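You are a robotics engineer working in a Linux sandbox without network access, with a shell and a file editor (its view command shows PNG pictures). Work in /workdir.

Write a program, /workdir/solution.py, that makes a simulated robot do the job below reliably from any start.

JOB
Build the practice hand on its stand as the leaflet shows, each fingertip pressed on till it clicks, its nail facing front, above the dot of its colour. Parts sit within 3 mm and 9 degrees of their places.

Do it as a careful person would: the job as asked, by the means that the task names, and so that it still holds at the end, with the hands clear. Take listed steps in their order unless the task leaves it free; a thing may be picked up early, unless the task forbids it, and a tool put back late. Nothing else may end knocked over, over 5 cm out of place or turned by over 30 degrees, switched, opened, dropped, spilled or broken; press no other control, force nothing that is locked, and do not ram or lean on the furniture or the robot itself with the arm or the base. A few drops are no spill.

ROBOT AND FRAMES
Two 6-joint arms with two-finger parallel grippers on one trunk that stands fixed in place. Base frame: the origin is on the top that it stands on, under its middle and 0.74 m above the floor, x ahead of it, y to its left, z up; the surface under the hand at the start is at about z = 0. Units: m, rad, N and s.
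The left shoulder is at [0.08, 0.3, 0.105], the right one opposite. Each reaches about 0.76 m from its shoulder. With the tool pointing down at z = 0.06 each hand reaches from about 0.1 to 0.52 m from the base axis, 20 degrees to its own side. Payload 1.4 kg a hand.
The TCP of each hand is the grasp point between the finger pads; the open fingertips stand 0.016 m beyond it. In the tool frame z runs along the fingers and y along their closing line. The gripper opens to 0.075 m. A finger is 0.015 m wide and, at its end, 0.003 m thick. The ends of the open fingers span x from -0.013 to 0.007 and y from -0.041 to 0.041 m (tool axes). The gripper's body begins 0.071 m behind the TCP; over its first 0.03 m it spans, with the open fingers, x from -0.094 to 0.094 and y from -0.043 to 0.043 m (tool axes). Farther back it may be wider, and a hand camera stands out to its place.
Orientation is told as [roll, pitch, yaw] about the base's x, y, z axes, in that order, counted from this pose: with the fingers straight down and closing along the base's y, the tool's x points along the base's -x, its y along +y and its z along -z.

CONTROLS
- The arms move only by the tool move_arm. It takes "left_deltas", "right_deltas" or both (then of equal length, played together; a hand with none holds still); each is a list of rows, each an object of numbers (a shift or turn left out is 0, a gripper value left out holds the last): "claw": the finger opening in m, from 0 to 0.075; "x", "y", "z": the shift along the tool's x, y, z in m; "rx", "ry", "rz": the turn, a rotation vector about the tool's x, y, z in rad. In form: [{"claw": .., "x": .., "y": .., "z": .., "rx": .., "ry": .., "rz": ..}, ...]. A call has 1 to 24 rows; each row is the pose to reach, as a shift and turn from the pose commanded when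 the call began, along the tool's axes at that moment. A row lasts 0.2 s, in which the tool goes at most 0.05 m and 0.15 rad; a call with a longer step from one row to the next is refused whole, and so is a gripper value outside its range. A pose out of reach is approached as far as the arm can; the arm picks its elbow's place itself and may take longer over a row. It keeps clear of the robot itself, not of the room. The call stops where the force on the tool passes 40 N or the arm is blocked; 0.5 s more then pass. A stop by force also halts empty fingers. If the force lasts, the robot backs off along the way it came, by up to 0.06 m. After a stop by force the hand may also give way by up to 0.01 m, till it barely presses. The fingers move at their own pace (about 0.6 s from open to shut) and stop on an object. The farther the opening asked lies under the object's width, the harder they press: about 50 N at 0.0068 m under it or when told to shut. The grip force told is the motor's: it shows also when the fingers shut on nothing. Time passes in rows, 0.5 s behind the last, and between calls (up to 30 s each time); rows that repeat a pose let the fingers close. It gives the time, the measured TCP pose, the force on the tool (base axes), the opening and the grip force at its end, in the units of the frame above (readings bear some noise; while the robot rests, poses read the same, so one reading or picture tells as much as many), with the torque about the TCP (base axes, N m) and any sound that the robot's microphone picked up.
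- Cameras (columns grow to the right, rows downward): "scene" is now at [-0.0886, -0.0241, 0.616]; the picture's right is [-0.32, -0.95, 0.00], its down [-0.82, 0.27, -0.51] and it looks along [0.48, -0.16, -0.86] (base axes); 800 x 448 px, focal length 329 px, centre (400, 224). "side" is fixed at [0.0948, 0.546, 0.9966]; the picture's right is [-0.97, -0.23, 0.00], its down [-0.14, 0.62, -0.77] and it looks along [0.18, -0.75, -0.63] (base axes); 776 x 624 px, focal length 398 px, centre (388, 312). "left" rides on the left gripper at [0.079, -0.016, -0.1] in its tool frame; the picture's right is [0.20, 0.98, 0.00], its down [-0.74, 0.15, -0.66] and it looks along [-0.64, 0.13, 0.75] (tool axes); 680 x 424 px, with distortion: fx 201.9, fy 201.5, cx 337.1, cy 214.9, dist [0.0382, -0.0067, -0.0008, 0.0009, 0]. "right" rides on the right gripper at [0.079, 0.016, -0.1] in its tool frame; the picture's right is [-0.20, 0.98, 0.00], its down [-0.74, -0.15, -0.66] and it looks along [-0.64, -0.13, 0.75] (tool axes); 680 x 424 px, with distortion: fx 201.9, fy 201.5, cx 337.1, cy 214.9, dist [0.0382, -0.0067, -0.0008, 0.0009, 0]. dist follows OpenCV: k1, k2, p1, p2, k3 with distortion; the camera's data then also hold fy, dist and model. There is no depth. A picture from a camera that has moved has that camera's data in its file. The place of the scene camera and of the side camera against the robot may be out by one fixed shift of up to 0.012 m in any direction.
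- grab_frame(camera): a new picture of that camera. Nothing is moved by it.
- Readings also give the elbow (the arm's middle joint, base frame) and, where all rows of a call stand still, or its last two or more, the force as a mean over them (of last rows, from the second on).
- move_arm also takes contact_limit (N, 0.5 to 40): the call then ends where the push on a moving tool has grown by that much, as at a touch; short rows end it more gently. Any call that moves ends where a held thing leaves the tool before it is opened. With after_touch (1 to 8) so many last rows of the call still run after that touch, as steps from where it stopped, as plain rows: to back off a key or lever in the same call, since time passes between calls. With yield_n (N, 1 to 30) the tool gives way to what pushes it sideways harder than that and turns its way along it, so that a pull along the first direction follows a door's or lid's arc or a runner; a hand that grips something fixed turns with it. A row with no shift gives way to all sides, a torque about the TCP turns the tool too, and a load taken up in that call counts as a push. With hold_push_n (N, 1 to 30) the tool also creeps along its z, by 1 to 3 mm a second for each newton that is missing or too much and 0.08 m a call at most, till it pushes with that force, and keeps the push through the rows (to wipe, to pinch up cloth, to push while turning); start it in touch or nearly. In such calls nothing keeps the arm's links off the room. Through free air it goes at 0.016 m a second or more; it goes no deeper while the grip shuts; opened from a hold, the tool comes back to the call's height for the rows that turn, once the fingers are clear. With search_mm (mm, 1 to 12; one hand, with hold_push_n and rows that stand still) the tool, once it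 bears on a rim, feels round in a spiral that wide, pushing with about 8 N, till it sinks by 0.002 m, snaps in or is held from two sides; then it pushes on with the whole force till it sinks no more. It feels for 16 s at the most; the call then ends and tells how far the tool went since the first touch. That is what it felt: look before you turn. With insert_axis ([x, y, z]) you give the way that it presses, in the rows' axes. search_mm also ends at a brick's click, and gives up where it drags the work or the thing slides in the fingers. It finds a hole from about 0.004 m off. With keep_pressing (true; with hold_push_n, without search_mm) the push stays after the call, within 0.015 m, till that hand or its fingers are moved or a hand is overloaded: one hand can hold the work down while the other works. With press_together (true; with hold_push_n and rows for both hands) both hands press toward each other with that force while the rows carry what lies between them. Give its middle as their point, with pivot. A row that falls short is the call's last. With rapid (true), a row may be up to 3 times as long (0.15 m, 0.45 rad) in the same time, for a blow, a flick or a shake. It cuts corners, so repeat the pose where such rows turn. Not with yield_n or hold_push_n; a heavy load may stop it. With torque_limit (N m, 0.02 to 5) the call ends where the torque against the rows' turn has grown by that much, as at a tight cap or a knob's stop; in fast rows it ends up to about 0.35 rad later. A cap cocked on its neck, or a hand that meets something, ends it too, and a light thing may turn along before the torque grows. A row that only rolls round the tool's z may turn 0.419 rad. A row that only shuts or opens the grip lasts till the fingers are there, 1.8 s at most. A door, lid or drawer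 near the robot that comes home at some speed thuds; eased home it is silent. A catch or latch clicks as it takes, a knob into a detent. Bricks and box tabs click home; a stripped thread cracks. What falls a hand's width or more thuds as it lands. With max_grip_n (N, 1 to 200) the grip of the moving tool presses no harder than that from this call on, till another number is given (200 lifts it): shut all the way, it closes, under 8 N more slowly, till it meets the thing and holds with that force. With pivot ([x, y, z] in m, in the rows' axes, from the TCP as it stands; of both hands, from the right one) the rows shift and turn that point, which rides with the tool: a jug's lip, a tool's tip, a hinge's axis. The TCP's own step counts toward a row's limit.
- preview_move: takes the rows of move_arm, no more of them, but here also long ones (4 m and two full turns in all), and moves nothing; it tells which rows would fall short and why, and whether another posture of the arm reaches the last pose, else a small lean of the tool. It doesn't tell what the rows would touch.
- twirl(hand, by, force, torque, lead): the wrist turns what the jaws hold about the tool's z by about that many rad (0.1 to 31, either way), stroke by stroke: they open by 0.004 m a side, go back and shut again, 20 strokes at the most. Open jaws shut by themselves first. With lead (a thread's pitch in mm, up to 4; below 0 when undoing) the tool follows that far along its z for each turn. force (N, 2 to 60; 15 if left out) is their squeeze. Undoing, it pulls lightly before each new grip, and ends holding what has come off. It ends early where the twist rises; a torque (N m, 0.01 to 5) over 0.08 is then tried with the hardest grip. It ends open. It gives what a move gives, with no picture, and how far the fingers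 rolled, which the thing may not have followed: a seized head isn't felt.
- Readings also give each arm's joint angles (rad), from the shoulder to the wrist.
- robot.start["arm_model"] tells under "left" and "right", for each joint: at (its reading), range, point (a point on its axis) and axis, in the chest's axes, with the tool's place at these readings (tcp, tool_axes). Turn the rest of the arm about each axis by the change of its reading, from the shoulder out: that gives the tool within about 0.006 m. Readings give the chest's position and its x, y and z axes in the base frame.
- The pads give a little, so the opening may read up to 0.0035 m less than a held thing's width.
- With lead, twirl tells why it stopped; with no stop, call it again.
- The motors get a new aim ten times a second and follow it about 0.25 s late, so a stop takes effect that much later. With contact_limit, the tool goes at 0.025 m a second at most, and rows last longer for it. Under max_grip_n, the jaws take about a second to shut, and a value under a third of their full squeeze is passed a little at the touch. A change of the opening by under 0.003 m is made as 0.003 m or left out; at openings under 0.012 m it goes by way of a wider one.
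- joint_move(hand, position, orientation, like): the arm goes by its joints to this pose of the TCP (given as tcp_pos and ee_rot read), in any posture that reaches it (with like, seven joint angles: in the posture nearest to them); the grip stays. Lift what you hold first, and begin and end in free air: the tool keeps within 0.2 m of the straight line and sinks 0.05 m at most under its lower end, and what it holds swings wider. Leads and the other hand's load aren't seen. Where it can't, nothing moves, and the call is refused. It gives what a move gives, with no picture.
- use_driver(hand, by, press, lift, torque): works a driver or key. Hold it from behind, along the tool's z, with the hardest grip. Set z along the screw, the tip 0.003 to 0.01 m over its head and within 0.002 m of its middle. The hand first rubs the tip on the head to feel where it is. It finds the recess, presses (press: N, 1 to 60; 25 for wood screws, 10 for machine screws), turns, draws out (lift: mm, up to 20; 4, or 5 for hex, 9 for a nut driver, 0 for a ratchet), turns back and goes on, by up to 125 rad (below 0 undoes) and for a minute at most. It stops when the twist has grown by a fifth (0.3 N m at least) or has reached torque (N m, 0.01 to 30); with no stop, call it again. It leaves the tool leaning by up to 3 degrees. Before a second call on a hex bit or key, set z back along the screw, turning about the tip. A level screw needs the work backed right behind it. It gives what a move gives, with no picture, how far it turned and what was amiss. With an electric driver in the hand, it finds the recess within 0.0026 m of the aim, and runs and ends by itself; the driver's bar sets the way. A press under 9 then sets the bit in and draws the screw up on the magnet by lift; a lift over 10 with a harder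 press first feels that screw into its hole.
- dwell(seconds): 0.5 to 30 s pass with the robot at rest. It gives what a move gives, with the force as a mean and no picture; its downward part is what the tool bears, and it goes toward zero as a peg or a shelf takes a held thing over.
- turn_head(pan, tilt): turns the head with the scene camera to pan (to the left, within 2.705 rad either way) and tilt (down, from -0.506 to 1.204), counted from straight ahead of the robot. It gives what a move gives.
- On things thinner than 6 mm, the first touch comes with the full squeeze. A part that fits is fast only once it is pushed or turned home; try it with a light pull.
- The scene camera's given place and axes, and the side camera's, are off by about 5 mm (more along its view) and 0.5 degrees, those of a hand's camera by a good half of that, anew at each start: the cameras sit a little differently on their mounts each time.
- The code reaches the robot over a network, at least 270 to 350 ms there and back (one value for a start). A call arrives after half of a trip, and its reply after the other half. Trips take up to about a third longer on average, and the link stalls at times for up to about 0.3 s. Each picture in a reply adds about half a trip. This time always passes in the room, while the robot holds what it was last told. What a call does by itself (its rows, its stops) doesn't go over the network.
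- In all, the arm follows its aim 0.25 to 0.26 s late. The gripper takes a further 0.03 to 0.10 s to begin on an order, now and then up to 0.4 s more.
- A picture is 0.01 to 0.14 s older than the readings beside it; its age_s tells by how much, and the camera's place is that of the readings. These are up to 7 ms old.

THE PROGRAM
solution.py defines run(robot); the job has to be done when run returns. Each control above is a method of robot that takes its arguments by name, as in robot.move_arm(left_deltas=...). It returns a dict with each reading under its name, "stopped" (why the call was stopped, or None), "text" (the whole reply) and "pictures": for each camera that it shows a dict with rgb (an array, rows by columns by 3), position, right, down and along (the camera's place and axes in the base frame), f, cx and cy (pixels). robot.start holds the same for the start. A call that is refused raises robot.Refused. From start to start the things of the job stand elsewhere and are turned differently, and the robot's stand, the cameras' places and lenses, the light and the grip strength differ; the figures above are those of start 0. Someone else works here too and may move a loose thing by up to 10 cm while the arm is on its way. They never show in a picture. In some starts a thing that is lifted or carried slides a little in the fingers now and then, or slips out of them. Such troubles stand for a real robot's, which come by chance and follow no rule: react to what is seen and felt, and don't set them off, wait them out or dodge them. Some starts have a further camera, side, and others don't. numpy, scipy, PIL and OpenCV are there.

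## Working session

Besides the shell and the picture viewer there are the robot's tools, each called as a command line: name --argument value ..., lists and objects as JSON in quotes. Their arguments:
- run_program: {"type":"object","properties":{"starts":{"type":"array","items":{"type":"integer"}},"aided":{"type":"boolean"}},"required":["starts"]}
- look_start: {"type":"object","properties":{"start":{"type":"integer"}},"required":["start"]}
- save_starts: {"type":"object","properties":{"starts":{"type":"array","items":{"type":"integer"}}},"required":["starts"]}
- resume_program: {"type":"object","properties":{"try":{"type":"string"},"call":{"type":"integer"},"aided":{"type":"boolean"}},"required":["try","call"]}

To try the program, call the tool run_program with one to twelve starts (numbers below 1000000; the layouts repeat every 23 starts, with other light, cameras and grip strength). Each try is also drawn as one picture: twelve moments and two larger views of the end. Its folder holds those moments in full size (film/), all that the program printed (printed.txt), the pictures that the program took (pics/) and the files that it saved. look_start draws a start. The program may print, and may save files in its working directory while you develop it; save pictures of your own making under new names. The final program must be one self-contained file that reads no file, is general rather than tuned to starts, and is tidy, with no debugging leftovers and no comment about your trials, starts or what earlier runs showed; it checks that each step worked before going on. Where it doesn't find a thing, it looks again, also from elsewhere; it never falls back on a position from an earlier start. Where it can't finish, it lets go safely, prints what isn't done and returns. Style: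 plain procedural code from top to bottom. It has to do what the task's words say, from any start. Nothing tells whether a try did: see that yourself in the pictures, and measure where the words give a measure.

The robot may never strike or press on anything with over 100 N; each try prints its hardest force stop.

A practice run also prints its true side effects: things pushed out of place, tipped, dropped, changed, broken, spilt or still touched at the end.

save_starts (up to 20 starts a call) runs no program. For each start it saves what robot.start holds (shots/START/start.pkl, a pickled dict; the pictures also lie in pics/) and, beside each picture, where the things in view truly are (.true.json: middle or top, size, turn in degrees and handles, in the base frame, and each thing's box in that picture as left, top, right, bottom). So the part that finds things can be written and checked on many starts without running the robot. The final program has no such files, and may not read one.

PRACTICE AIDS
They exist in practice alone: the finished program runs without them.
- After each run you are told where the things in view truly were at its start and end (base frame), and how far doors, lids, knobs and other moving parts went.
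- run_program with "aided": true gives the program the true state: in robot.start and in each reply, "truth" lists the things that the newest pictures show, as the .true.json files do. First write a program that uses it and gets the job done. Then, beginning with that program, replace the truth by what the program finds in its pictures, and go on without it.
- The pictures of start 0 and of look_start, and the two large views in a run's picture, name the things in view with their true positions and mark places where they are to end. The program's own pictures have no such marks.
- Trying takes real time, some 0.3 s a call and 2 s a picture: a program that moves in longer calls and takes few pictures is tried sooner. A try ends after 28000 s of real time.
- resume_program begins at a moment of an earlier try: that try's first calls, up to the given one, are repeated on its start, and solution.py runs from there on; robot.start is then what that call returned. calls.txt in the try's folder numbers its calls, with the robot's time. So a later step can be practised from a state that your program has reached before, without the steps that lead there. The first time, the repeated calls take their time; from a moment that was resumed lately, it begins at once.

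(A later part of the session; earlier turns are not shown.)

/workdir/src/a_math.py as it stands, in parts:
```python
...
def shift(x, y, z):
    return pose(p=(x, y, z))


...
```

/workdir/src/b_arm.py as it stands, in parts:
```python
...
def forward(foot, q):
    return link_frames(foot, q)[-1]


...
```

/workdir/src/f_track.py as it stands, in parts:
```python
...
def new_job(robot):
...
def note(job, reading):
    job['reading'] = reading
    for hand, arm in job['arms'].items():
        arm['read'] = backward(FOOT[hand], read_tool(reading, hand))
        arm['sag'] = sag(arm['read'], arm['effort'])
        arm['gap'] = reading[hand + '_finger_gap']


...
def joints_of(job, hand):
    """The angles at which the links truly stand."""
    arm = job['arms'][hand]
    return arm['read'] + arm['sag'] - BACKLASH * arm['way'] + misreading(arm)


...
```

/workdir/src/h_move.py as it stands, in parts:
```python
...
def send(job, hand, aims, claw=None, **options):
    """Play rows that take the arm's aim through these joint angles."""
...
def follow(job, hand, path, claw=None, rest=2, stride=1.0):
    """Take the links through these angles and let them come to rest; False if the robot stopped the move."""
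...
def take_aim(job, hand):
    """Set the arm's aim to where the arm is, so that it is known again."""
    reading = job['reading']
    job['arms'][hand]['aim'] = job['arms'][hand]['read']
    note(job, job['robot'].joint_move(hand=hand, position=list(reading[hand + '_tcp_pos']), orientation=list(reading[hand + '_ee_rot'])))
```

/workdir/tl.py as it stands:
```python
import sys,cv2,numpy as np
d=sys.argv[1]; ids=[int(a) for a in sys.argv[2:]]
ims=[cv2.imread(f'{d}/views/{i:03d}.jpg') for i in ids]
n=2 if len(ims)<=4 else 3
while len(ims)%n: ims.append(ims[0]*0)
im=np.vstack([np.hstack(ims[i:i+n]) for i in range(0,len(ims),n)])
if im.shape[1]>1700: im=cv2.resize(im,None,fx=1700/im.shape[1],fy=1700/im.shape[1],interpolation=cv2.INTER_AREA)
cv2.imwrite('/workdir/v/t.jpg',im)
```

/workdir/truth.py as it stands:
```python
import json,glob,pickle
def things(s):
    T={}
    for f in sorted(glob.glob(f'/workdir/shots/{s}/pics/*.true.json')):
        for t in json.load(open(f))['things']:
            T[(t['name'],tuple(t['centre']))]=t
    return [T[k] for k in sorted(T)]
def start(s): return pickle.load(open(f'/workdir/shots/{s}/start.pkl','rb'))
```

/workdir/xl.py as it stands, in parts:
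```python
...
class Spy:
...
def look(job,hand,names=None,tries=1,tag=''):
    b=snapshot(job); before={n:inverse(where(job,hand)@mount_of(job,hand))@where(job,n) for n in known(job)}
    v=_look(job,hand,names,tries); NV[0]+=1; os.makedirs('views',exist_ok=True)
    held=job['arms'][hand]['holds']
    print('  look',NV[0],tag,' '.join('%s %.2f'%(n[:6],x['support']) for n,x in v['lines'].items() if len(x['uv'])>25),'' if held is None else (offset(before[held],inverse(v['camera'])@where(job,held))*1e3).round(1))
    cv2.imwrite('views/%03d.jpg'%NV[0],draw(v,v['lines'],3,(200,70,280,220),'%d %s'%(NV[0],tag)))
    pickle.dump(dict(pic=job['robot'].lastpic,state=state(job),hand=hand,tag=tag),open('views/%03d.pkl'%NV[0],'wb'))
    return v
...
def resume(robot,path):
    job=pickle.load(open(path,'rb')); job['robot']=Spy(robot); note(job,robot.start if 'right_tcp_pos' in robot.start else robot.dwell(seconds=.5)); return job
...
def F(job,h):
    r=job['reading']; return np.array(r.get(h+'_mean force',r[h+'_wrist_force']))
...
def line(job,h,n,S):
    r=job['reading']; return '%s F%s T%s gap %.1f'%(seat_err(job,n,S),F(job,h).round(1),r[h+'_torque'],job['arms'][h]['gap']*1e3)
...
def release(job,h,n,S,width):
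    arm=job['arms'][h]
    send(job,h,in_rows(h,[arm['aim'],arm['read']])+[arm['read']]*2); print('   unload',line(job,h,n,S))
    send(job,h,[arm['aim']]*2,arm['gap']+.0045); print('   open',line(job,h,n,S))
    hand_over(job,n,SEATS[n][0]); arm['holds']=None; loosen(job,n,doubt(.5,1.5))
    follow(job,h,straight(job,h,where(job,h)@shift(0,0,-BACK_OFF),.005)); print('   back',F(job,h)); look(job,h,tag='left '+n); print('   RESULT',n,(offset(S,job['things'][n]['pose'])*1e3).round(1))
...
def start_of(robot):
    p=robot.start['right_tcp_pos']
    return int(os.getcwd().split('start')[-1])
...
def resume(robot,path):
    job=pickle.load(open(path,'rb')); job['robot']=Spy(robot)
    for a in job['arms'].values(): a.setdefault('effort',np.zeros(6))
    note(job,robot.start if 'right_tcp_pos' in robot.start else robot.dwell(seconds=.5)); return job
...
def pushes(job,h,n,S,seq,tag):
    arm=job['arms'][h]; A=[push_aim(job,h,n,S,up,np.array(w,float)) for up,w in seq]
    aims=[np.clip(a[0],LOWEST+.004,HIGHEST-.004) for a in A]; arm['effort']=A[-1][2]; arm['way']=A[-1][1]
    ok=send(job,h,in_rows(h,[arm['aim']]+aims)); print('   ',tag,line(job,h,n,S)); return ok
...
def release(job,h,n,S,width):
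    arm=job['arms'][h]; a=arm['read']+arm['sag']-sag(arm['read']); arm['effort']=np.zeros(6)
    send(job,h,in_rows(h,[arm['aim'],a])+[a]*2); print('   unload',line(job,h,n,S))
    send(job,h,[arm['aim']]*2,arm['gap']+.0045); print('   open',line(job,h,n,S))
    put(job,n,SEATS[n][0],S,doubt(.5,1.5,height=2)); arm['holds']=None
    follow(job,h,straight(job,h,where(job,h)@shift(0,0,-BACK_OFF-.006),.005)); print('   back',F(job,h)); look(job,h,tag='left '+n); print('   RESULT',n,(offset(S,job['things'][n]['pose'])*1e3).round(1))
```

run_program --starts '[2,19]'

```text
start 2: the program crashed; ended at 324 s after 161 calls; force stops 0; side effects: none; picture: runs/014_start2/film.png
truly, at the start (base frame, m): hand stand middle [0.395, -0.277, 0.012], turned 116.0 degrees; practice little finger middle [0.12, -0.127, 0.033], turned 135.0 degrees; wrist piece middle [0.685, -0.43, 0.033], turned 138.0 degrees; palm piece middle [0.614, -0.507, 0.055], turned 138.0 degrees; practice finger middle [0.175, -0.182, 0.041], turned 135.0 degrees; practice long finger middle [0.093, -0.1, 0.047], turned 135.0 degrees; practice finger middle [0.065, -0.072, 0.041], turned 135.0 degrees; practice thumb middle [0.018, -0.141, 0.027], turned 97.0 degrees; blue fingertip middle [0.219, -0.084, 0.034], turned 135.0 degrees; teal fingertip middle [0.136, -0.001, 0.034], turned 135.0 degrees; yellow fingertip middle [0.246, -0.111, 0.034], turned 135.0 degrees; pink fingertip middle [0.164, -0.029, 0.034], turned 135.0 degrees; red fingertip middle [0.191, -0.056, 0.034], turned 135.0 degrees; practice hand leaflet middle [0.283, -0.591, 0.133], turned 143.0 degrees; palm holder middle [0.648, -0.47, 0.01], turned 138.0 degrees; finger holder middle [0.156, -0.092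, 0.012], turned 135.0 degrees
truly, at the end (base frame, m): hand stand middle [0.395, -0.277, 0.012], turned 116.0 degrees; practice little finger middle [0.368, -0.282, 0.032], turned -145.0 degrees; wrist piece middle [0.427, -0.25, 0.043], turned 128.0 degrees; palm piece middle [0.496, -0.196, 0.016], turned 138.0 degrees; practice finger middle [0.175, -0.182, 0.041], turned 135.0 degrees; practice long finger middle [0.093, -0.1, 0.047], turned 135.0 degrees; practice finger middle [0.065, -0.072, 0.041], turned 135.0 degrees; practice thumb middle [0.03, -0.181, 0.01], turned -96.0 degrees; blue fingertip middle [0.219, -0.084, 0.034], turned 135.0 degrees; teal fingertip middle [0.136, -0.001, 0.034], turned 135.0 degrees; yellow fingertip middle [0.246, -0.111, 0.034], turned 135.0 degrees; pink fingertip middle [0.164, -0.029, 0.034], turned 135.0 degrees; red fingertip middle [0.191, -0.056, 0.034], turned 135.0 degrees; practice hand leaflet middle [0.283, -0.591, 0.133], turned 143.0 degrees; finger holder middle [0.156, -0.092, 0.012], turned 135.0 degrees; palm holder middle [0.648, -0.47, 0.01], turned 138.0 degrees
83 teal t 0.67 blue t 0.66 [  0.5   0.6  -0.2  35.1 -30.5 -21.2]
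   G [ -1.8  -0.2  -0.7  11.2 -36.7 -25.8]
  look 43 above stand 0.95 palm h 0.97 palm 0.00 little 0.32 [  0.6  -0.1  -0.2  -9.6 -11.6 -11.6]
   seat [  1.7   1.5  12.   -4.1 -15.8 -17. ]
   reach above [ 2.3 -0.9 -2.9 -4.5  6.6 -3.8] F [5.93 3.11 5.22]
  look 44 above stand 0.93 palm h 0.98 palm 0.00 little 0.32 [  0.5  -0.1  -0.1  -1.6 -17.2   1.4]
   seat [  2.7   0.9   4.9  -9.6 -19.1  -2.5]
   reach above [-0.2 -0.2  0.4 -0.3 -1.7  1.5] F [6.51 3.33 5.33]
  look 45 above stand 0.89 palm h 0.97 palm 0.00 little 0.33 [  0.2  -0.1   0.   -7.  -13.8  -7. ]
   seat [  0.5  -0.3   5.5  -5.4 -15.2  -5.5]
   reach above [-0.7 -0.2 -0.1  3.8 -2.6 -0.1] F [6.5  3.08 5.16]
  look 46 at rim stand 0.83 palm h 0.98 palm 0.00 little 0.32 [ 0.   0.   0.1 -1.7 -5.  -7.6]
   seat [-0.3 -0.6  2.3  1.9 -2.  -8.1]
CHECKPOINT little_above call 151
    touch [-1.  -1.7 -6.4 -7.9  3.1 -8.3] F[5.2 0.9 4.3] T[0.09, 0.13, 0.02] gap 14.1
    down [ -2.4  -4.9 -17.9 -23.8  10.   -7.6] F[ 5.1 -1.3  2.7] T[0.01, 0.12, 0.01] gap 14.1
    force 6 [ -4.   -9.2 -28.2 -42.8  17.   -8.7] F[4.1 0.1 4. ] T[-0.06, 0.15, 0.03] gap 14.1
    force 10 [ -6.9 -16.5 -44.2 -70.9  27.1  -8.1] F[ 1.9 -0.   3.3] T[-0.1, 0.16, 0.01] gap 14.1
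    ease [ -2.7  -5.2 -51.6 -31.9  12.9  -7.8] F[6.1 0.7 3.3] T[0.0, 0.13, 0.04] gap 14.1
  look 47 pressed stand 0.47 palm h 0.99 palm 0.02 thumb 0.00 [-0.  0.  0.  0. -0.  0.]
   seat [ -2.9  -5.5 -51.8 -33.   13.9  -8.1] F[6.1 0.7 3.3] T[0.0, 0.13, 0.04] gap 14.1
   unload [ -2.4  -6.1 -52.6 -34.9  16.6  -9.4] F[ 0.9  0.1 -0.2] T[-0.03, 0.04, -0.06] gap 14.1
   ! call 159 move_arm None ['heard: thud']
   open [ -2.4  -6.1 -52.6 -34.9  16.6  -9.4] F[-0.6 -0.2 -0.5] T[-0.02, 0.0, -0.02] gap 19.0
   back [-1.75 -2.15 -4.57]
  look 48 left little finger stand 0.60 palm h 0.95 palm 0.01 thumb 0.00 little 0.00 
   RESULT little finger [0. 0. 0. 0. 0. 0.]
CHECKPOINT little call 161
grip ring finger cost 0.97 z28 t30 p-0 0.017
Traceback (most recent call last):
  File "solution.py", line 8, in run
    c,G,w,S=r; pick(job,h,n,G,w); above(job,h,n,S); job['S']=S; job['w']=w; checkpoint(job,n.split()[0]+'_above')
               ~~~~^^^^^^^^^^^^^
  File "<string>", line 56, in pick
AssertionError

start 19: the program crashed; ended at 86 s after 45 calls; force stops 0; side effects: none; picture: runs/014_start19/film.png
truly, at the start (base frame, m): hand stand middle [0.269, -0.214, 0.012], turned 143.0 degrees; practice little finger middle [0.355, -0.475, 0.033], turned -90.0 degrees; wrist piece middle [0.178, 0.144, 0.033], turned -98.0 degrees; palm piece middle [0.282, 0.128, 0.055], turned -98.0 degrees; practice finger middle [0.355, -0.397, 0.041], turned -90.0 degrees; practice long finger middle [0.355, -0.514, 0.047], turned -90.0 degrees; practice finger middle [0.355, -0.553, 0.041], turned -90.0 degrees; practice thumb middle [0.441, -0.42, 0.027], turned 160.0 degrees; blue fingertip middle [0.255, -0.436, 0.034], turned -90.0 degrees; yellow fingertip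 middle [0.255, -0.397, 0.034], turned -90.0 degrees; pink fingertip middle [0.255, -0.514, 0.034], turned -90.0 degrees; red fingertip middle [0.255, -0.475, 0.034], turned -90.0 degrees; finger holder middle [0.305, -0.475, 0.012], turned -90.0 degrees; palm holder middle [0.233, 0.136, 0.01], turned -98.0 degrees; practice hand leaflet middle [0.513, 0.013, 0.133], turned -93.0 degrees; purple t-shirt middle [0.449, -0.806, 0.046], its own corners (two of the hem, then the upper outer ends) [[0.547, -0.849, 0.002], [0.515, -0.83, 0.002], [0.545, -0.767, 0.031], [0.544, -0.78, 0.004]], the middle of its top edge [0.39, -0.785, 0.079], 12% lying open
truly, at the end (base frame, m): hand stand middle [0.269, -0.214, 0.012], turned 143.0 degrees; practice little finger middle [0.355, -0.475, 0.033], turned -90.0 degrees; wrist piece middle [0.264, -0.22, 0.037], turned 143.0 degrees; palm piece middle [0.282, 0.128, 0.055], turned -98.0 degrees; practice finger middle [0.355, -0.397, 0.041], turned -90.0 degrees; practice long finger middle [0.355, -0.514, 0.047], turned -90.0 degrees; practice finger middle [0.355, -0.553, 0.041], turned -90.0 degrees; practice thumb middle [0.441, -0.42, 0.027], turned 160.0 degrees; blue fingertip middle [0.255, -0.436, 0.034], turned -90.0 degrees; teal fingertip middle [0.255, -0.553, 0.034], turned -90.0 degrees; yellow fingertip middle [0.255, -0.397, 0.034], turned -90.0 degrees; pink fingertip middle [0.255, -0.514, 0.034], turned -90.0 degrees; red fingertip middle [0.255, -0.475, 0.034], turned -90.0 degrees; finger holder middle [0.305, -0.475, 0.012], turned -90.0 degrees; practice hand leaflet middle [0.513, 0.013, 0.133], turned -93.0 degrees; palm holder middle [0.233, 0.136, 0.01], turned -98.0 degrees
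 finger 0.89 wrist 0.66 thumb 0.75 red ti 0.38 pink t 0.39 yellow 0.71 blue t 0.26 [ 0.   0.1  0.   1.9 -0.4 -5. ]
   seat [-0.2 -0.2  6.2  9.4 -4.7 -2.7]
   reach above [-0.6  0.5 -0.2 -0.9  9.5  2.2] F [5.07 1.11 1.12]
  look 12 above stand 0.86 finger 0.83 wrist 0.66 thumb 0.80 red ti 0.36 pink t 0.38 yellow 0.71 blue t 0.28 [-0.   0.  -0.  -0.3  0.3 -2.2]
   seat [ 0.4  0.5  4.7  7.3 -4.6 -0.7]
   reach above [ 0.2  0.1  0.5  0.3 -2.6  0.4] F [4.9  0.95 1.61]
  look 13 at rim stand 0.94 finger 0.86 wrist 0.65 thumb 0.81 red ti 0.35 pink t 0.36 yellow 0.72 blue t 0.26 [-0.   0.  -0.   1.2 -0.  -2.7]
   seat [-0.4 -0.4  3.1 -1.   2.9 -1.5]
CHECKPOINT wrist_above call 33
    touch [-0.9  0.4 -2.8  0.9  7.7 -5.7] F[ 0.8 -0.6  8.7] T[0.04, 0.16, 0.07] gap 38.6
    down [-1.   0.4 -3.   1.9  8.3 -5.1] F[ 0.3 -1.2 11.7] T[0.04, 0.12, 0.03] gap 38.6
    wiggle 2 [ -1.3   0.4 -11.9   6.1   8.2 -14. ] F[ 0.7 -1.9  2.1] T[0.06, 0.1, 0.05] gap 38.6
    down [ -1.3   0.8 -16.5   4.3   9.3 -14.6] F[ 1.1 -0.5  8.5] T[-0.21, 0.1, 0.0] gap 38.6
    force 6 [ -1.6   0.7 -16.5   3.1  12.4 -12.7] F[ 1.  -0.1 12.2] T[-0.24, 0.16, -0.02] gap 38.6
    force 10 [ -1.9   0.5 -16.4   3.2  13.7 -13.1] F[ 1.7  0.4 16.4] T[-0.21, 0.28, 0.04] gap 38.6
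    ease [ -1.8   1.1 -16.5   4.6  11.2 -13.7] F[0.9 0.1 9.8] T[-0.12, 0.22, -0.04] gap 38.6
  look 14 pressed stand 0.92 finger 0.88 wrist 0.58 red ti 0.33 pink t 0.27 yellow 0.72 blue t 0.20 [ 0.9 -0.1  0.2  0.1  4.1 -7.6]
   seat [  0.1   0.8 -16.4   4.3  12.1 -19.9] F[0.9 0.1 9.8] T[-0.12, 0.22, -0.04] gap 38.6
   unload [  0.3   0.9 -16.3   4.6   9.2 -21.7] F[-0.4 -0.4  1.5] T[0.0, 0.02, -0.05] gap 38.6
   open [  0.7   0.7 -16.3   4.6   9.2 -19.7] F[-0.9 -0.5  0.2] T[-0.02, 0.06, 0.03] gap 42.6
   back [ 0.98 -1.86 -3.99]
  look 15 left wrist stand 0.94 finger 0.95 wrist 0.80 thumb 0.66 red ti 0.40 pink t 0.41 yellow 0.76 blue t 0.29 
   RESULT wrist [  0.6  -0.1  -0.5   6.6  12.8 -25.4]
CHECKPOINT wrist call 45
grip palm cost 0.55 z66 t20 p180 0.028
Traceback (most recent call last):
  File "solution.py", line 8, in run
    c,G,w,S=r; pick(job,h,n,G,w); above(job,h,n,S); job['S']=S; job['w']=w; checkpoint(job,n.split()[0]+'_above')
               ~~~~^^^^^^^^^^^^^
  File "<string>", line 56, in pick
AssertionError
```

```bash
cd /workdir; sed -n 18,120p runs/014_start2/printed.txt | cut -c1-150
```

```text
  look 10 above stand 0.78 palm h 0.75 wrist 0.57 palm 0.74 [-0.1  0.1 -0.1  0.8  0.4 -6.8]
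   seat [ 1.9 -2.2  5.6  6.2 -6.8 -4.6]
   reach above [-0.7  1.2 -1.4  5.4  4.7  1.5] F [ 5.05  5.86 -0.07]
  look 11 above stand 0.79 palm h 0.74 wrist 0.56 palm 0.79 [-0.1  0.1  0.1  3.5  5.4 -7. ]
   seat [ 1.6  0.2  6.9  5.1 -1.5 -5.4]
   reach above [ 0.4  1.3  0.9  0.3  1.2 -2.7] F [ 4.6   6.6  -0.36]
  look 12 above stand 0.78 palm h 0.76 wrist 0.56 palm 0.74 [-0.   0.1  0.   2.2  1.5 -4.4]
   seat [ 0.8 -0.7  5.9  3.5  0.8 -7.2]
   reach above [-1.6  0.5 -1.   5.6  1.4  6.2] F [ 4.32  6.11 -0.31]
  look 13 at rim stand 0.78 palm h 0.82 wrist 0.56 palm 0.75 [ -0.    0.1   0.1  -0.6   2.7 -13.4]
   seat [ 1.5  1.2  1.6 -2.1 -3.4 -7.5]
CHECKPOINT wrist_above call 32
    touch [  1.2  -0.   -0.8 -10.7  -2.3  -9.5] F[-2.4  0.5  6.7] T[0.15, 0.23, 0.0] gap 37.2
    down [  0.9  -0.4  -0.6 -10.    2.1  -8.1] F[-2.   1.6 10.8] T[0.2, 0.25, -0.06] gap 37.2
    wiggle 2 [ 0.4 -0.5 -0.5 -9.6  6.1 -6.8] F[-1.5 -0.3  6.7] T[0.12, 0.18, 0.02] gap 37.2
    down [ 0.3 -0.5 -0.7 -9.6  6.1 -6.8] F[-2.2 -0.3  8.1] T[0.17, 0.24, -0.01] gap 37.2
    wiggle 3.5 [ -2.4  -8.1  -0.5 -37.3  15.1  -7.1] F[-1.  -1.7  5. ] T[0.18, 0.04, 0.04] gap 37.2
    down [ -1.8  -8.3  -0.8 -37.9  15.1  -5.3] F[1.4 2.2 9.2] T[0.14, 0.19, 0.02] gap 37.2
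    wiggle 5 [ -8.4  -3.3  -0.3 -19.8  48.4 -13.3] F[-0.1 -0.1  5.1] T[-0.04, -0.02, 0.04] gap 37.2
    down [ -8.7  -3.3  -0.5 -20.3  48.4 -14.5] F[0.3 0.6 6.5] T[0.01, 0.05, 0.02] gap 37.2
    wiggle 6.5 [-10.8   0.7  -1.2  -5.8  60.  -17.4] F[-2.  -2.4  4.1] T[-0.2, -0.05, -0.02] gap 37.2
    down [-10.7   0.8  -1.3  -5.3  60.  -18.2] F[ 0.  -1.2  6.3] T[-0.06, 0.02, 0.01] gap 37.2
    force 6 [-11.2   0.5  -1.   -6.1  64.  -18.7] F[-1.4 -2.6  6.7] T[-0.15, -0.12, -0.03] gap 37.2
    force 10 [-11.9   0.5  -0.5  -6.8  65.5 -20. ] F[-0.3 -0.5 10.8] T[-0.19, -0.08, -0.02] gap 37.2
    ease [-10.8   1.   -1.2  -3.6  59.1 -18.6] F[-1.  -0.6  3.8] T[-0.06, -0.2, -0.08] gap 37.2
  look 14 pressed stand 0.66 wrist 0.57 palm 0.75 [  0.4   0.1   0.3  -4.  -18.5 -15.8]
   seat [-10.8   1.3  -0.5  -7.5  44.  -35.1] F[-1.  -0.6  3.8] T[-0.06, -0.2, -0.08] gap 37.2
   unload [-12.3   2.1  -0.4  -6.5  47.8 -39.9] F[-0.7  0.2  1.4] T[0.03, -0.03, -0.03] gap 37.2
   open [-12.2   1.9  -0.3  -7.6  46.7 -40.2] F[-0.2 -0.   0.3] T[0.0, 0.02, 0.01] gap 41.4
   back [-3.68 -6.52 -2.06]
  look 15 left wrist stand 0.77 palm h 0.75 wrist 0.45 palm 0.75 
   RESULT wrist [  0.    0.3   3.3 -50.4  20.9  15.8]
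CHECKPOINT wrist call 53
grip palm cost 0.79 z71 t45 p180 0.028
  look 16 before palm palm h 0.97 palm 0.59 
   reach pre [ 0.9  0.7  3.5 -5.8 -0.9  4.3] F [-13.22   3.99  -3.49]
  look 17 near palm h 0.97 palm 0.58 
   reach grip [-1.2  1.8 -1.4  3.5  1.4  3.4] F [-12.47   4.7   -3.04]
   reach grip [-0.3 -0.4  2.3 -1.3 -0.6  1.1] F [-14.4    4.64  -3.82]
  look 18 open palm h 0.99 palm 0.53 
   shut 0.0281 0.028 57.5 [-0.2 -0.4  2.5 -1.9 -0.6  0.6] [-11.01   3.85  -0.33]
  look 19 shut palm h 0.99 palm 0.64 [ -0.5   0.4   0.1 -18.7   2.1  -5.4]
   lift 0.004 [ 0.1  0.  -3.9  1.4  1.5 -1. ] [-14.2    4.71  -1.83] 0.0281
   lift 0.028 [-4.   1.  -6.4  9.1 29.4 -0.4] [-14.63   4.81  -5.78] 0.0281
  look 20 lifted palm h 0.98 palm 0.61 [ 0.3  0.1  0.   1.5 -2.9 -5.4]
   G [  0.    0.   -2.4 -18.2  -2.6 -11.3]
  look 21 above stand 0.90 palm h 0.98 wrist 0.26 palm 0.60 [ 0.   0.1 -0.1  1.   0.7 -0.5]
   seat [  0.1 -14.1  15.  -50.3  -4.3  12.7]
   reach above [  7.8   2.8   6.3   5.9 -56.3  -7.5] F [ 0.57 -1.14  4.  ]
  look 22 above stand 0.86 palm h 0.96 wrist 0.28 palm 0.53 [-0.   0.1  0.1  4.1  7.2  4. ]
   seat [ -3.3 -15.   15.  -58.1  29.6  -7.6]
   reach above [  8.3   2.9   9.4  -1.9 -64.  -10.5] F [2.14 4.33 9.42]
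  look 23 above stand 0.86 palm h 0.94 wrist 0.29 palm 0.56 [-0.3 -0.   0.1  1.2  6.2  2.4]
   seat [ -4.9 -15.3  14.7 -57.7  37.5 -13.1]
   reach above [ 11.4   0.4  10.9  -3.3 -73.8 -18.4] F [ 4.09  5.42 13.79]
  look 24 at rim stand 0.68 palm h 0.50 wrist 0.54 palm 0.57 [-0.1 -0.   0.1  1.5  2.5  3.1]
   seat [ -9.3 -16.9  14.  -66.7  46.6 -26.1]
CHECKPOINT palm_above call 74
    touch [-21.5 -18.8  12.6 -88.1  72.9 -17.2] F[4.8 4.4 9.9] T[-0.08, -0.15, -0.1] gap 28.1
    down [-19.9 -15.6  13.1 -77.7  65.7 -16.3] F[-0.5  0.3  3.9] T[-0.15, -0.43, -0.1] gap 28.1
    wiggle 2 [-3.2  5.   6.2  1.6 -2.5  4.4] F[-0.2  0.4  1.3] T[-0.12, -0.18, -0.08] gap 28.1
    down [-4.7  3.1 -1.4 -2.9  4.6  5.7] F[2.7 2.  3.9] T[-0.13, -0.08, -0.05] gap 28.1
    down [-5.   2.7 -5.8 -0.3  5.7  6.7] F[-2.8  0.5 11.5] T[0.27, 0.19, -0.09] gap 28.1
    down [-5.   2.5 -6.  -0.3  4.6  8.7] F[ 0.5  1.6 15.5] T[0.3, 0.33, -0.05] gap 28.1
    wiggle 3.5 [-7.4  2.7 -6.2  4.7 15.4 10.2] F[-0.1  2.3 12.5] T[0.13, 0.21, -0.02] gap 28.1
    down [-7.4  2.5 -6.3  4.  15.4 11.9] F[ 0.1  2.  15.1] T[0.15, 0.25, -0.04] gap 28.1
    wiggle 5 [-10.4   2.3  -6.1   7.6  29.2  12.9] F[ 0.4  0.8 11.6] T[-0.04, 0.06, 0.05] gap 28.1
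    down [-10.5   2.3  -6.2   7.6  29.2  12.9] F[ 0.8  2.5 14.1] T[0.04, 0.14, -0.03] gap 28.1
    wiggle 6.5 [-16.4   1.5  -5.9  13.9  53.1   8.2] F[ 0.3  0.1 11.4] T[-0.16, 0.06, -0.01] gap 28.1
    down [-16.6   1.4  -6.   12.6  54.1   9.7] F[ 1.1  1.7 12.7] T[-0.06, 0.12, -0.01] gap 28.1
    force 6 [-17.7   1.5  -5.5  13.1  56.8   8.6] F[-1.3 -0.5 11.1] T[-0.15, -0.07, 0.02] gap 28.1
    force 10 [-17.6   1.5  -5.5  13.4  59.8  10.1] F[-1.5 -1.  15. ] T[-0.19, -0.01, 0.04] gap 28.1
    ease [-16.7   1.9  -5.9  13.5  52.9   8.2] F[4.2 2.  4.9] T[-0.28, -0.16, -0.01] gap 28.1
  look 25 pressed stand 0.79 palm h 0.98 wrist 0.03 palm 0.53 [  0.7   0.1   1.4  -0.4 -45.4  11.3]
   seat [-15.    5.3  -5.4  25.9   5.1  21.1] F[4.2 2.  4.9] T[-0.28, -0.16, -0.01] gap 28.1
   unload [-16.1   5.1  -5.2  26.3  10.6  21.4] F[-0.1 -0.1  0.9] T[0.0, -0.04, -0.03] gap 28.1
   open [-16.    4.6  -5.1  24.4  10.6  21.6] F[1.  0.5 0.7] T[-0.05, -0.03, 0.03] gap 32.3
   back [-4.33 -6.   -4.21]
  look 26 left palm stand 0.78 palm h 0.99 palm 0.19 
   RESULT palm [ -0.1   0.4   7.3 -33.2  11.8   1.7]
CHECKPOINT palm call 97
grip thumb cost 1.99 z20 t15 p-30 0.021
  look 27 before thumb stand 0.36 finger 0.87 thumb 0.00 index  0.67 ring f 0.70 little 0.81 yellow 0.71 
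   reach pre [ 0.3 -0.3 -0.1 -9.4 -4.4 25. ] F [0.78 0.1  3.25]
  look 28 near stand 0.44 finger 0.89 thumb 0.00 index  0.68 ring f 0.71 little 0.70 yellow 0.72 blue t 0.68 
   reach grip [ 2.3  0.6  0.3  1.6 -3.4 -9.8] F [-1.28 -0.52  3.38]
   reach grip [-1.4 -0.3 -0.2  1.2  3.4 -0.6] F [2.05 1.41 2.82]
  look 29 open stand 0.48 finger 0.90 thumb 0.00 index  0.67 ring f 0.88 little 0.81 yellow 0.71 blue t 0.67 
   shut 0.0 0.021 42.9 [-1.4 -0.8 -0.5 -1.2  2.3  0.8] [1.54 1.3  3.07]
  look 30 shut stand 0.47 finger 0.86 thumb 0.00 index  0.66 little 0.62 red ti 0.51 yellow 0.73 blue t 0.64 [ 0.1 -0.  -0.  -0.4 -0.4 -0.2]
   lift 0.004 [ 0.1 -1.7  1.6  0.   3.8 -2.7] [ 0.25  0.84 -4.39] 0.0
   lift 0.024 [ 0.9 -1.3 -0.1 -6.7 -3.8 10.9] [ 0.06  0.58 -4.51] 0.0
  look 31 lifted stand 0.40 finger 0.90 thumb 0.00 index  0.63 little 0.61 red ti 0.56 yellow 0.71 blue t 0.58 [ 0.  -0.1 -0.1 -0.3  0.  -0. ]
   G [ 0.8 -1.7  0.3 -2.9 -1.3 -1. ]
  look 32 above stand 0.97 finger 0.81 wrist 0.00 palm 0.06 thumb 0.00 index  0.74 long f 0.77 little 0.80 red ti 0.51 pink t 0.56 yellow 0.60 teal t 
   seat [-2.   1.3 13.3 -2.6  5.5 -8.2]
   reach above [-0.6 -0.8 -1.1  3.2 -0.  -1.7] F [-0.05 -0.28  2.86]
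  look 33 above stand 0.98 finger 0.82 wrist 0.00 palm 0.02 thumb 0.00 index  0.75 long f 0.81 little 0.79 red ti 0.50 pink t 0.53 yellow 0.63 teal t 
   seat [-0.6  0.9  7.  -1.3 -2.3 -3.1]
   reach above [-0.2 -0.8 -1.  -1.3  3.3 -5.2] F [-0.04 -1.5   2.28]
  look 34 above stand 0.97 finger 0.79 wrist 0.00 palm 0.01 thumb 0.00 index  0.75 long f 0.75 little 0.76 red ti 0.58 pink t 0.56 yellow 0.60 teal t 
   seat [-0.2  1.   4.2  4.1 -1.7 -3.9]
   reach above [0.3 0.9 0.7 0.3 1.9 3.2] F [ 5.19 -0.49  3.7 ]
```

```bash
cd /workdir; python3 tl.py runs/014_start2 4 27 13 20; cat > solution.py <<'E'
exec(open('/workdir/xl.py').read())
def run(robot):
    h='right'; job=resume(robot,'/workdir/runs/014_start2/cp_wrist_above.pkl'); arm=job['arms'][h]; n='wrist'; S=job['S']; L=.016
    W=lambda fz,fx=0,fy=0,tz=0:(fx,fy,-fz,0,0,tz)
    S2=S@shift(0,-.0015,0)
    pushes(job,h,n,S2,[(u,W(0)) for u in(L,L-.001)]+[(L-.002,W(3))]*2,'touch'); print(line(job,h,n,S))
    ax=(forward(FOOT[h],arm['aim'])[:3,:3].T@-EZ).tolist()
    r=job['robot'].move_arm(right_deltas=[{}]*3,hold_push_n=10,search_mm=4,insert_axis=ax); note(job,r); print(r['clock'],line(job,h,n,S))
    look(job,h); print(line(job,h,n,S))
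    r=job['robot'].move_arm(right_deltas=[{}]*3); note(job,r); print(r['clock'],line(job,h,n,S))
    arm['effort']=np.zeros(6); take_aim(job,h); print(job['reading']['clock'],line(job,h,n,S))
    release(job,h,n,S,.038)
E
```

```text
(no output)
```

resume_program --try "014_start2" --call 32

```text
start 2: the program ran to its end; ended at 91 s after 9 calls; force stops 0; side effects: ph wrist is still touched; picture: runs/015_start2/film.png
truly, at the start (base frame, m): hand stand middle [0.395, -0.277, 0.012], turned 116.0 degrees; practice little finger middle [0.12, -0.127, 0.033], turned 135.0 degrees; wrist piece middle [0.685, -0.43, 0.033], turned 138.0 degrees; palm piece middle [0.614, -0.507, 0.055], turned 138.0 degrees; practice finger middle [0.175, -0.182, 0.041], turned 135.0 degrees; practice long finger middle [0.093, -0.1, 0.047], turned 135.0 degrees; practice finger middle [0.065, -0.072, 0.041], turned 135.0 degrees; practice thumb middle [0.018, -0.141, 0.027], turned 97.0 degrees; blue fingertip middle [0.219, -0.084, 0.034], turned 135.0 degrees; teal fingertip middle [0.136, -0.001, 0.034], turned 135.0 degrees; yellow fingertip middle [0.246, -0.111, 0.034], turned 135.0 degrees; pink fingertip middle [0.164, -0.029, 0.034], turned 135.0 degrees; red fingertip middle [0.191, -0.056, 0.034], turned 135.0 degrees; practice hand leaflet middle [0.283, -0.591, 0.133], turned 143.0 degrees; palm holder middle [0.648, -0.47, 0.01], turned 138.0 degrees; finger holder middle [0.156, -0.092, 0.012], turned 135.0 degrees
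truly, at the end (base frame, m): hand stand middle [0.395, -0.277, 0.012], turned 116.0 degrees; practice little finger middle [0.12, -0.127, 0.033], turned 135.0 degrees; wrist piece middle [0.386, -0.278, 0.046], turned 115.0 degrees; palm piece middle [0.614, -0.507, 0.055], turned 138.0 degrees; practice long finger middle [0.093, -0.1, 0.047], turned 135.0 degrees; blue fingertip middle [0.219, -0.084, 0.034], turned 135.0 degrees; teal fingertip middle [0.136, -0.001, 0.034], turned 135.0 degrees; pink fingertip middle [0.164, -0.029, 0.034], turned 135.0 degrees; red fingertip middle [0.191, -0.056, 0.034], turned 135.0 degrees; finger holder middle [0.156, -0.092, 0.012], turned 135.0 degrees; practice hand leaflet middle [0.283, -0.591, 0.133], turned 143.0 degrees; palm holder middle [0.648, -0.47, 0.01], turned 138.0 degrees
    touch [  1.2  -0.6  -0.3 -13.5  -0.1  -8.3] F[-2.   1.5  7.6] T[0.14, 0.24, -0.01] gap 37.2
[  1.2  -2.1  -0.3 -13.5  -0.1  -8.3] F[-2.   1.5  7.6] T[0.14, 0.24, -0.01] gap 37.2
   ! call 2 move_arm None ['the right tool went since the first touch: [-0.0014, -0.0027, -0.0031]']
81.9 [ -3.8   0.7  -3.8 -23.2  45.6 -52.2] F[-2.3  1.2  9.8] T[0.02, 0.01, 0.06] gap 37.2
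  look 1  stand 0.64 wrist 0.61 palm 0.70 [ 0.1  0.1 -0.  -1.9 -5.2 -8.5]
[ -3.    0.4  -3.3 -25.5  40.8 -57.7] F[-2.3  1.2  9.8] T[0.02, 0.01, 0.06] gap 37.2
84.1 [ -2.7   0.4  -3.4 -27.1  38.9 -62.5] F[-4.9 -1.3  9.3] T[-0.03, 0.02, 0.02] gap 37.2
85.1 [ -2.8   0.6  -2.7 -26.1  39.8 -60.4] F[-0.5  1.5  1.9] T[0.02, 0.13, 0.04] gap 37.2
   unload [ -3.    0.6  -2.5 -26.1  41.8 -60.3] F[0.4 1.3 0.2] T[-0.05, 0.03, -0.03] gap 37.2
   open [ -2.8   0.5  -2.5 -26.6  41.8 -59.5] F[0.1 0.3 0.3] T[-0.05, 0.01, -0.01] gap 41.4
   back [-1.89 -4.74 -3.16]
  look 2 left wrist stand 0.82 palm h 0.78 wrist 0.80 palm 0.82 
   RESULT wrist [ -0.    0.2   5.1 -46.9  20.9  12.6]
```

View /workdir/v/t.jpg

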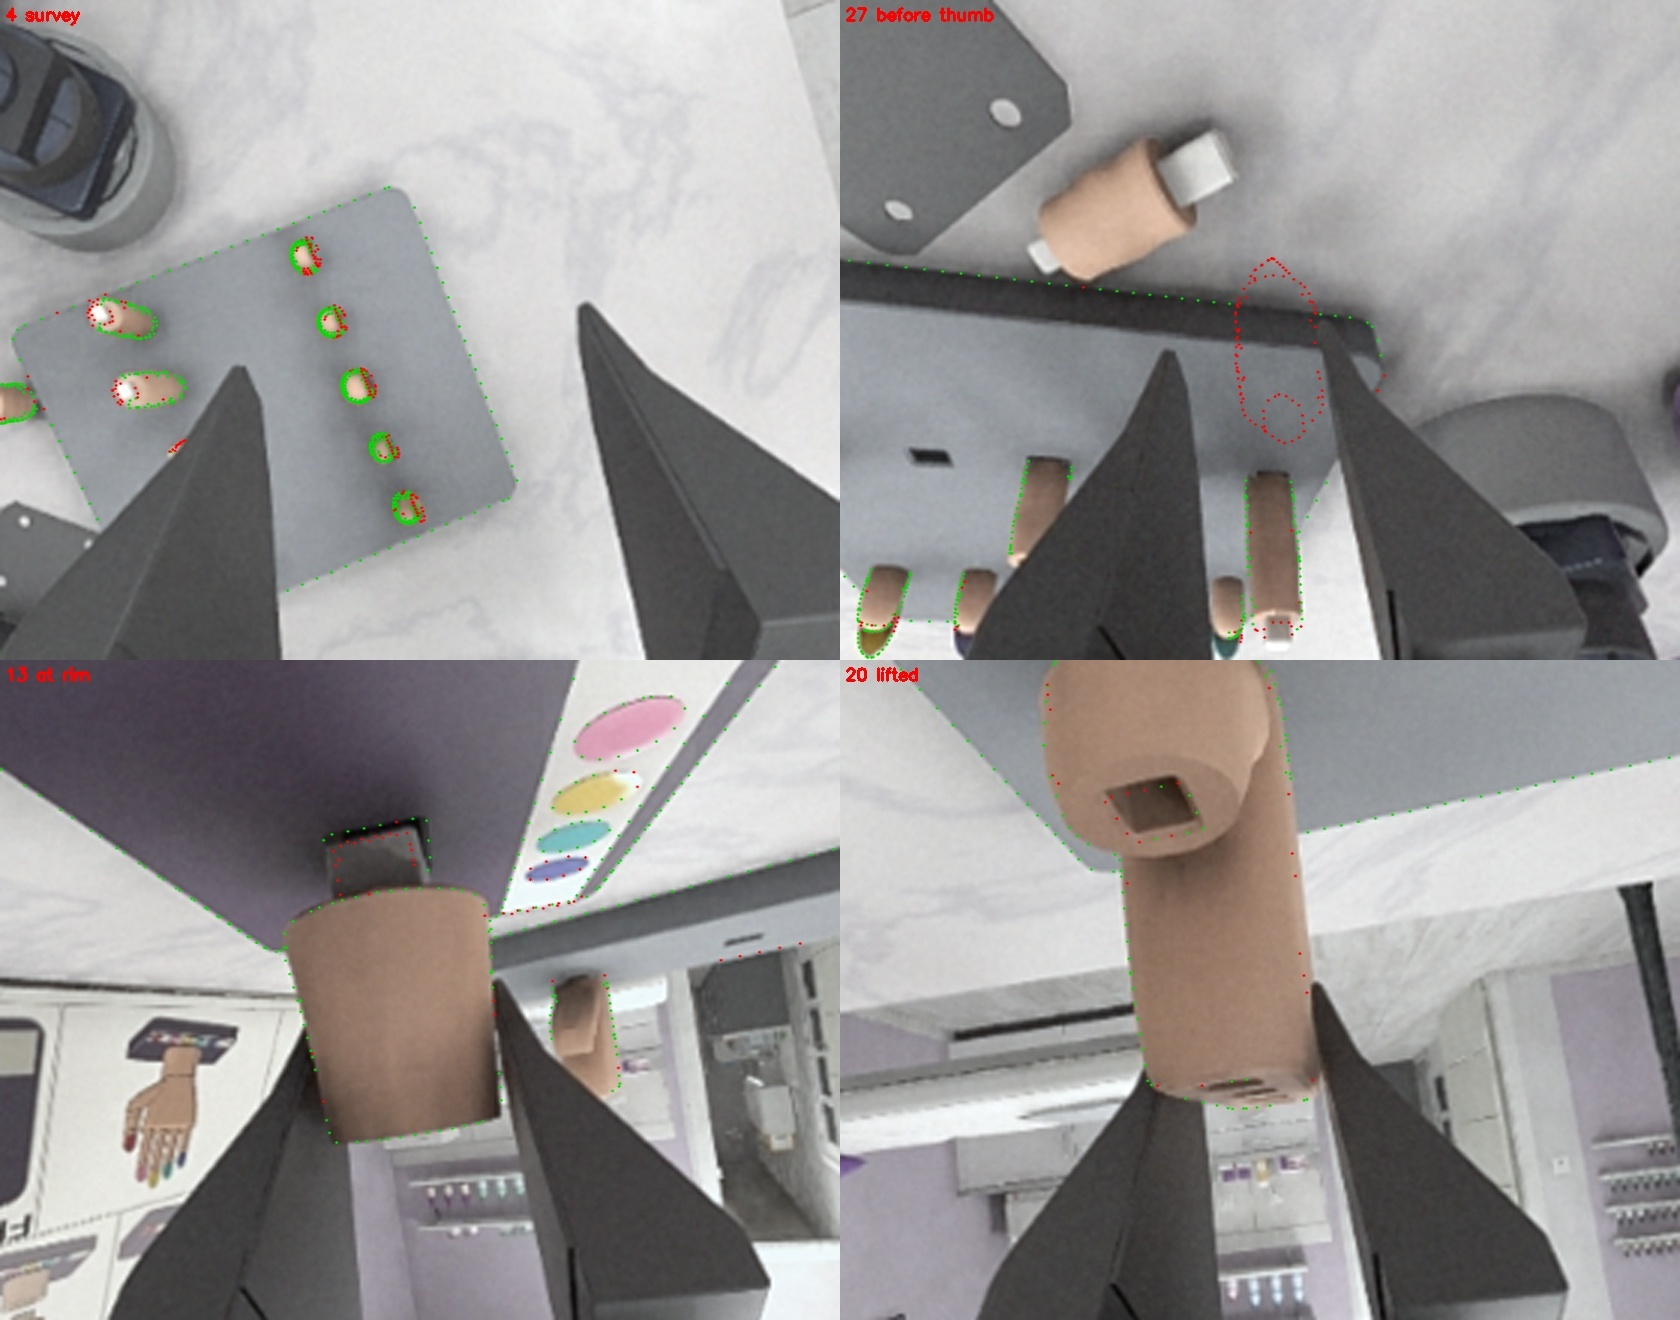

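```bash
cd /workdir; cat > solution.py <<'E'
exec(open('/workdir/xl.py').read())
def run(robot):
    h='right'; job=new_job(Spy(robot)); arm=job['arms'][h]; take_aim(job,h); rs=np.random.default_rng(start_of(robot)); LOG=[]
    for q in([.3,-.2,1.9,1.0,.6,.5],[.5,.2,1.3,1.2,0,-.8]):
        follow(job,h,list(np.linspace(joints_of(job,h),q,8)))
        for k in range(5):
            way=rs.choice([-1,1],6)
            a=arm['read']+way*PLAY*.5
            for d in [0,.3,.3,.3,.3,.1,.1,.1,.2,.4,1.]:
                a=a+way*PLAY*d*[1,1,1,1,1,1]; send(job,h,[a]*2); r=job['reading']; LOG.append((a,arm['read'],way,F(job,h)))
            send(job,h,[a]*3); LOG.append((a,arm['read'],way,F(job,h)))
    pickle.dump(LOG,open('log.pkl','wb'))
E
```

```text
(no output)
```

run_program --starts '[19]'

```text
start 19: the program ran to its end; ended at 165 s after 123 calls; force stops 0; side effects: none; picture: runs/016_start19/film.png
truly, at the start (base frame, m): hand stand middle [0.269, -0.214, 0.012], turned 143.0 degrees; practice little finger middle [0.355, -0.475, 0.033], turned -90.0 degrees; wrist piece middle [0.178, 0.144, 0.033], turned -98.0 degrees; palm piece middle [0.282, 0.128, 0.055], turned -98.0 degrees; practice finger middle [0.355, -0.397, 0.041], turned -90.0 degrees; practice long finger middle [0.355, -0.514, 0.047], turned -90.0 degrees; practice finger middle [0.355, -0.553, 0.041], turned -90.0 degrees; practice thumb middle [0.441, -0.42, 0.027], turned 160.0 degrees; blue fingertip middle [0.255, -0.436, 0.034], turned -90.0 degrees; yellow fingertip middle [0.255, -0.397, 0.034], turned -90.0 degrees; pink fingertip middle [0.255, -0.514, 0.034], turned -90.0 degrees; red fingertip middle [0.255, -0.475, 0.034], turned -90.0 degrees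; finger holder middle [0.305, -0.475, 0.012], turned -90.0 degrees; palm holder middle [0.233, 0.136, 0.01], turned -98.0 degrees; practice hand leaflet middle [0.513, 0.013, 0.133], turned -93.0 degrees; purple t-shirt middle [0.449, -0.806, 0.046], its own corners (two of the hem, then the upper outer ends) [[0.547, -0.849, 0.002], [0.515, -0.83, 0.002], [0.545, -0.767, 0.031], [0.544, -0.78, 0.004]], the middle of its top edge [0.39, -0.785, 0.079], 12% lying open
truly, at the end (base frame, m): hand stand middle [0.269, -0.214, 0.012], turned 143.0 degrees; practice little finger middle [0.355, -0.475, 0.033], turned -90.0 degrees; wrist piece middle [0.178, 0.144, 0.033], turned -98.0 degrees; palm piece middle [0.282, 0.128, 0.055], turned -98.0 degrees; practice finger middle [0.355, -0.397, 0.041], turned -90.0 degrees; practice long finger middle [0.355, -0.514, 0.047], turned -90.0 degrees; practice finger middle [0.355, -0.553, 0.041], turned -90.0 degrees; practice thumb middle [0.441, -0.42, 0.027], turned 160.0 degrees; blue fingertip middle [0.255, -0.436, 0.034], turned -90.0 degrees; yellow fingertip middle [0.255, -0.397, 0.034], turned -90.0 degrees; pink fingertip middle [0.255, -0.514, 0.034], turned -90.0 degrees; red fingertip middle [0.255, -0.475, 0.034], turned -90.0 degrees; practice hand leaflet middle [0.513, 0.013, 0.133], turned -93.0 degrees; palm holder middle [0.233, 0.136, 0.01], turned -98.0 degrees; finger holder middle [0.305, -0.475, 0.012], turned -90.0 degrees
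```

```bash
cd /workdir; python3 - <<'E'
import pickle,glob,numpy as np
np.set_printoptions(precision=1,suppress=True,linewidth=200)
L=pickle.load(open(sorted(glob.glob('runs/*_start19/log.pkl'))[-1],'rb'))
A=np.array([l[0] for l in L]);R=np.array([l[1] for l in L])
for j in range(6):
    print('joint',j)
    for k in(0,1,2,3,5,6,7,8):
        s=slice(12*k,12*k+12); print('  lag',(A[s,j]-R[s,j])*1e3)
E
```

```text
joint 0
  lag [ 3.3  5.   7.8  7.7  7.   7.5  4.   5.2  6.1 10.   8.3  8.6]
  lag [4.5 6.  6.1 8.6 7.9 9.  6.3 4.9 5.5 7.8 6.9 6.2]
  lag [ 1.7  4.4  6.7  8.3 10.3  7.9  7.1  7.4  9.2  8.2  7.9  6.9]
  lag [ -0.1  -1.3  -2.   -2.6  -6.3  -5.5  -6.4  -5.   -4.6  -5.9 -11.5 -10.5]
  lag [ 4.7  5.8  6.4  7.3  9.4 10.4  9.3  9.7  8.3  8.5 12.5 12.2]
  lag [ 3.3  5.8  7.3  9.3  8.   9.1 10.5 10.5 12.1 14.1 10.9 10.6]
  lag [ 4.4  6.5  8.3  9.4  9.   9.1  8.6  7.7  9.7 11.5  6.8  6.6]
  lag [ 4.9  5.3  7.3  8.9  9.5 10.   8.1  8.2 10.7  9.6 11.2 11.3]
joint 1
  lag [-10.8 -16.5 -21.3 -23.9 -18.1 -19.3 -21.7 -14.5 -16.9 -16.2 -16.1 -13.4]
  lag [-11.3 -15.6 -18.9 -16.9 -15.9 -17.6 -18.2 -19.6 -15.8 -18.2 -12.6 -11.2]
  lag [ 7.4 12.8 10.2 17.1 15.3 13.2 13.  14.5 14.   9.5 12.1 11.6]
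  lag [ 9.8 14.2 14.3 17.6 14.8 15.1 14.6 14.5 13.8 15.4 17.9 17.6]
  lag [ 9.6 13.7 13.3 19.7 21.6 23.3 14.5 16.2 19.8 23.5 19.6 19. ]
  lag [ 8.  13.7 19.2 21.1 17.6 19.9 19.1 20.6 22.8 22.3 17.1 17.9]
  lag [ -7.6 -13.  -19.5 -23.1 -23.5 -24.4 -25.5 -26.3 -23.9 -31.2 -23.2 -23.5]
  lag [ 8.1 13.4 18.3 24.2 20.3 23.3 25.3 25.7 23.  17.4 21.3 22.1]
joint 2
  lag [ -6.9 -11.3 -16.5 -15.5 -22.1 -23.4 -20.5 -22.7 -25.8 -24.2 -16.5 -18.3]
  lag [ -6.7 -13.  -19.3 -20.3 -21.1 -16.4 -18.2 -16.2 -19.6 -18.8 -18.9 -19.5]
  lag [ -8.7 -14.5 -16.9 -23.7 -23.5 -22.7 -22.2 -23.3 -21.4 -15.9 -19.1 -18.3]
  lag [ -9.6 -13.8 -18.2 -23.6 -24.6 -23.5 -25.4 -23.4 -22.9 -23.8 -26.5 -26. ]
  lag [ 6.7  9.  14.9 11.  12.  11.9 13.2 14.7  7.3  8.8 15.  14.7]
  lag [ -6.7 -12.8 -18.3 -20.1 -19.2 -21.  -20.1 -22.7 -23.7 -25.9 -18.  -19. ]
  lag [ 8.7 14.4 12.7 11.5  8.9  8.6 10.8 10.8  6.8 14.2  9.6 10. ]
  lag [ 0.2  4.8  8.6  5.9 13.   2.5  2.3  5.7  9.4 15.9 10.8  9. ]
joint 3
  lag [ 5.8 10.2 16.  13.9 20.9 22.6 17.  18.6 23.4 23.7 19.7 22.3]
  lag [-10.7 -14.6 -18.7 -24.9 -24.1 -25.1 -27.4 -27.6 -24.7 -25.3 -31.4 -29.6]
  lag [ 7.9 14.  13.1 21.1 23.5 19.4 17.8 19.  18.9 14.6 16.  14.7]
  lag [10.1 13.6 15.8 21.4 19.8 20.4 22.  21.5 21.5 24.7 25.4 24.9]
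  lag [ -6.5 -13.6 -19.8 -19.6 -19.1 -18.9 -21.1 -22.5 -16.2 -18.5 -23.9 -22.8]
  lag [ 6.2 12.5 18.  20.6 17.5 19.4 18.3 21.2 23.4 24.3 18.7 19. ]
  lag [ 9.4 13.8 17.4 23.  24.4 21.6 22.3 21.4 22.1 15.4 20.8 19.2]
  lag [10.2 15.7 14.1 20.1 20.1 24.6 23.7 23.3 19.2 17.6 23.6 24.6]
joint 4
  lag [ -9.4 -14.7 -17.3 -21.2 -24.1 -24.1 -26.7 -16.7 -19.4 -15.5 -24.7 -20. ]
  lag [-10.  -15.4 -19.6 -21.2 -18.3 -19.6 -21.9 -22.8 -25.6 -22.1 -21.7 -21.7]
  lag [ 4.3  9.7 16.1 21.2 26.  21.7 21.9 23.4 25.8 23.2 20.5 18.7]
  lag [10.5 13.2 18.7 23.9 19.9 22.9 23.4 26.5 26.9 27.1 24.1 22. ]
  lag [ 5.6  7.4 13.  15.4 22.3 24.2 19.5 21.1 21.3 20.1 28.7 28. ]
  lag [ -8.  -10.1 -14.7 -14.4 -22.5 -21.2 -17.4 -19.3 -18.  -16.9 -21.7 -21.2]
  lag [-10.2 -13.9 -17.6 -16.8 -20.2 -21.4 -23.2 -24.3 -17.9 -18.9 -23.2 -22. ]
  lag [ 3.4  7.9 13.  17.6 20.  20.5 18.4 19.3 20.9 18.8 22.2 22.3]
joint 5
  lag [ -9.7 -13.7 -14.4 -14.9 -15.1 -15.8 -18.4  -9.1 -10.9  -9.4 -15.5 -12. ]
  lag [ 2.9  4.9  7.9 11.1 11.4 13.3  9.8  8.4  9.3 12.2  8.3  7.4]
  lag [ -4.9  -8.   -9.7 -11.1 -11.7 -13.3 -13.3 -14.9 -13.  -13.7 -17.2 -17.8]
  lag [ -5.1 -10.3 -11.9 -13.6 -18.  -16.4 -16.5 -13.1 -15.   -8.4 -12.9 -11. ]
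  lag [ -4.3  -8.6  -8.4 -13.9 -11.4 -12.4 -13.4 -14.8 -13.9 -13.3 -11.9 -10. ]
  lag [ -8.1 -10.  -12.4  -9.7 -14.  -13.6  -7.7  -9.6  -7.8 -12.5 -15.4 -13.8]
  lag [ -7.   -8.8 -13.2 -11.1 -11.2 -13.2 -14.6 -14.9 -10.7 -12.1 -14.4 -14.6]
  lag [ -6.4  -9.4 -10.7 -12.6 -16.4 -17.3 -11.  -11.4 -12.7 -13.7 -14.  -13. ]
```

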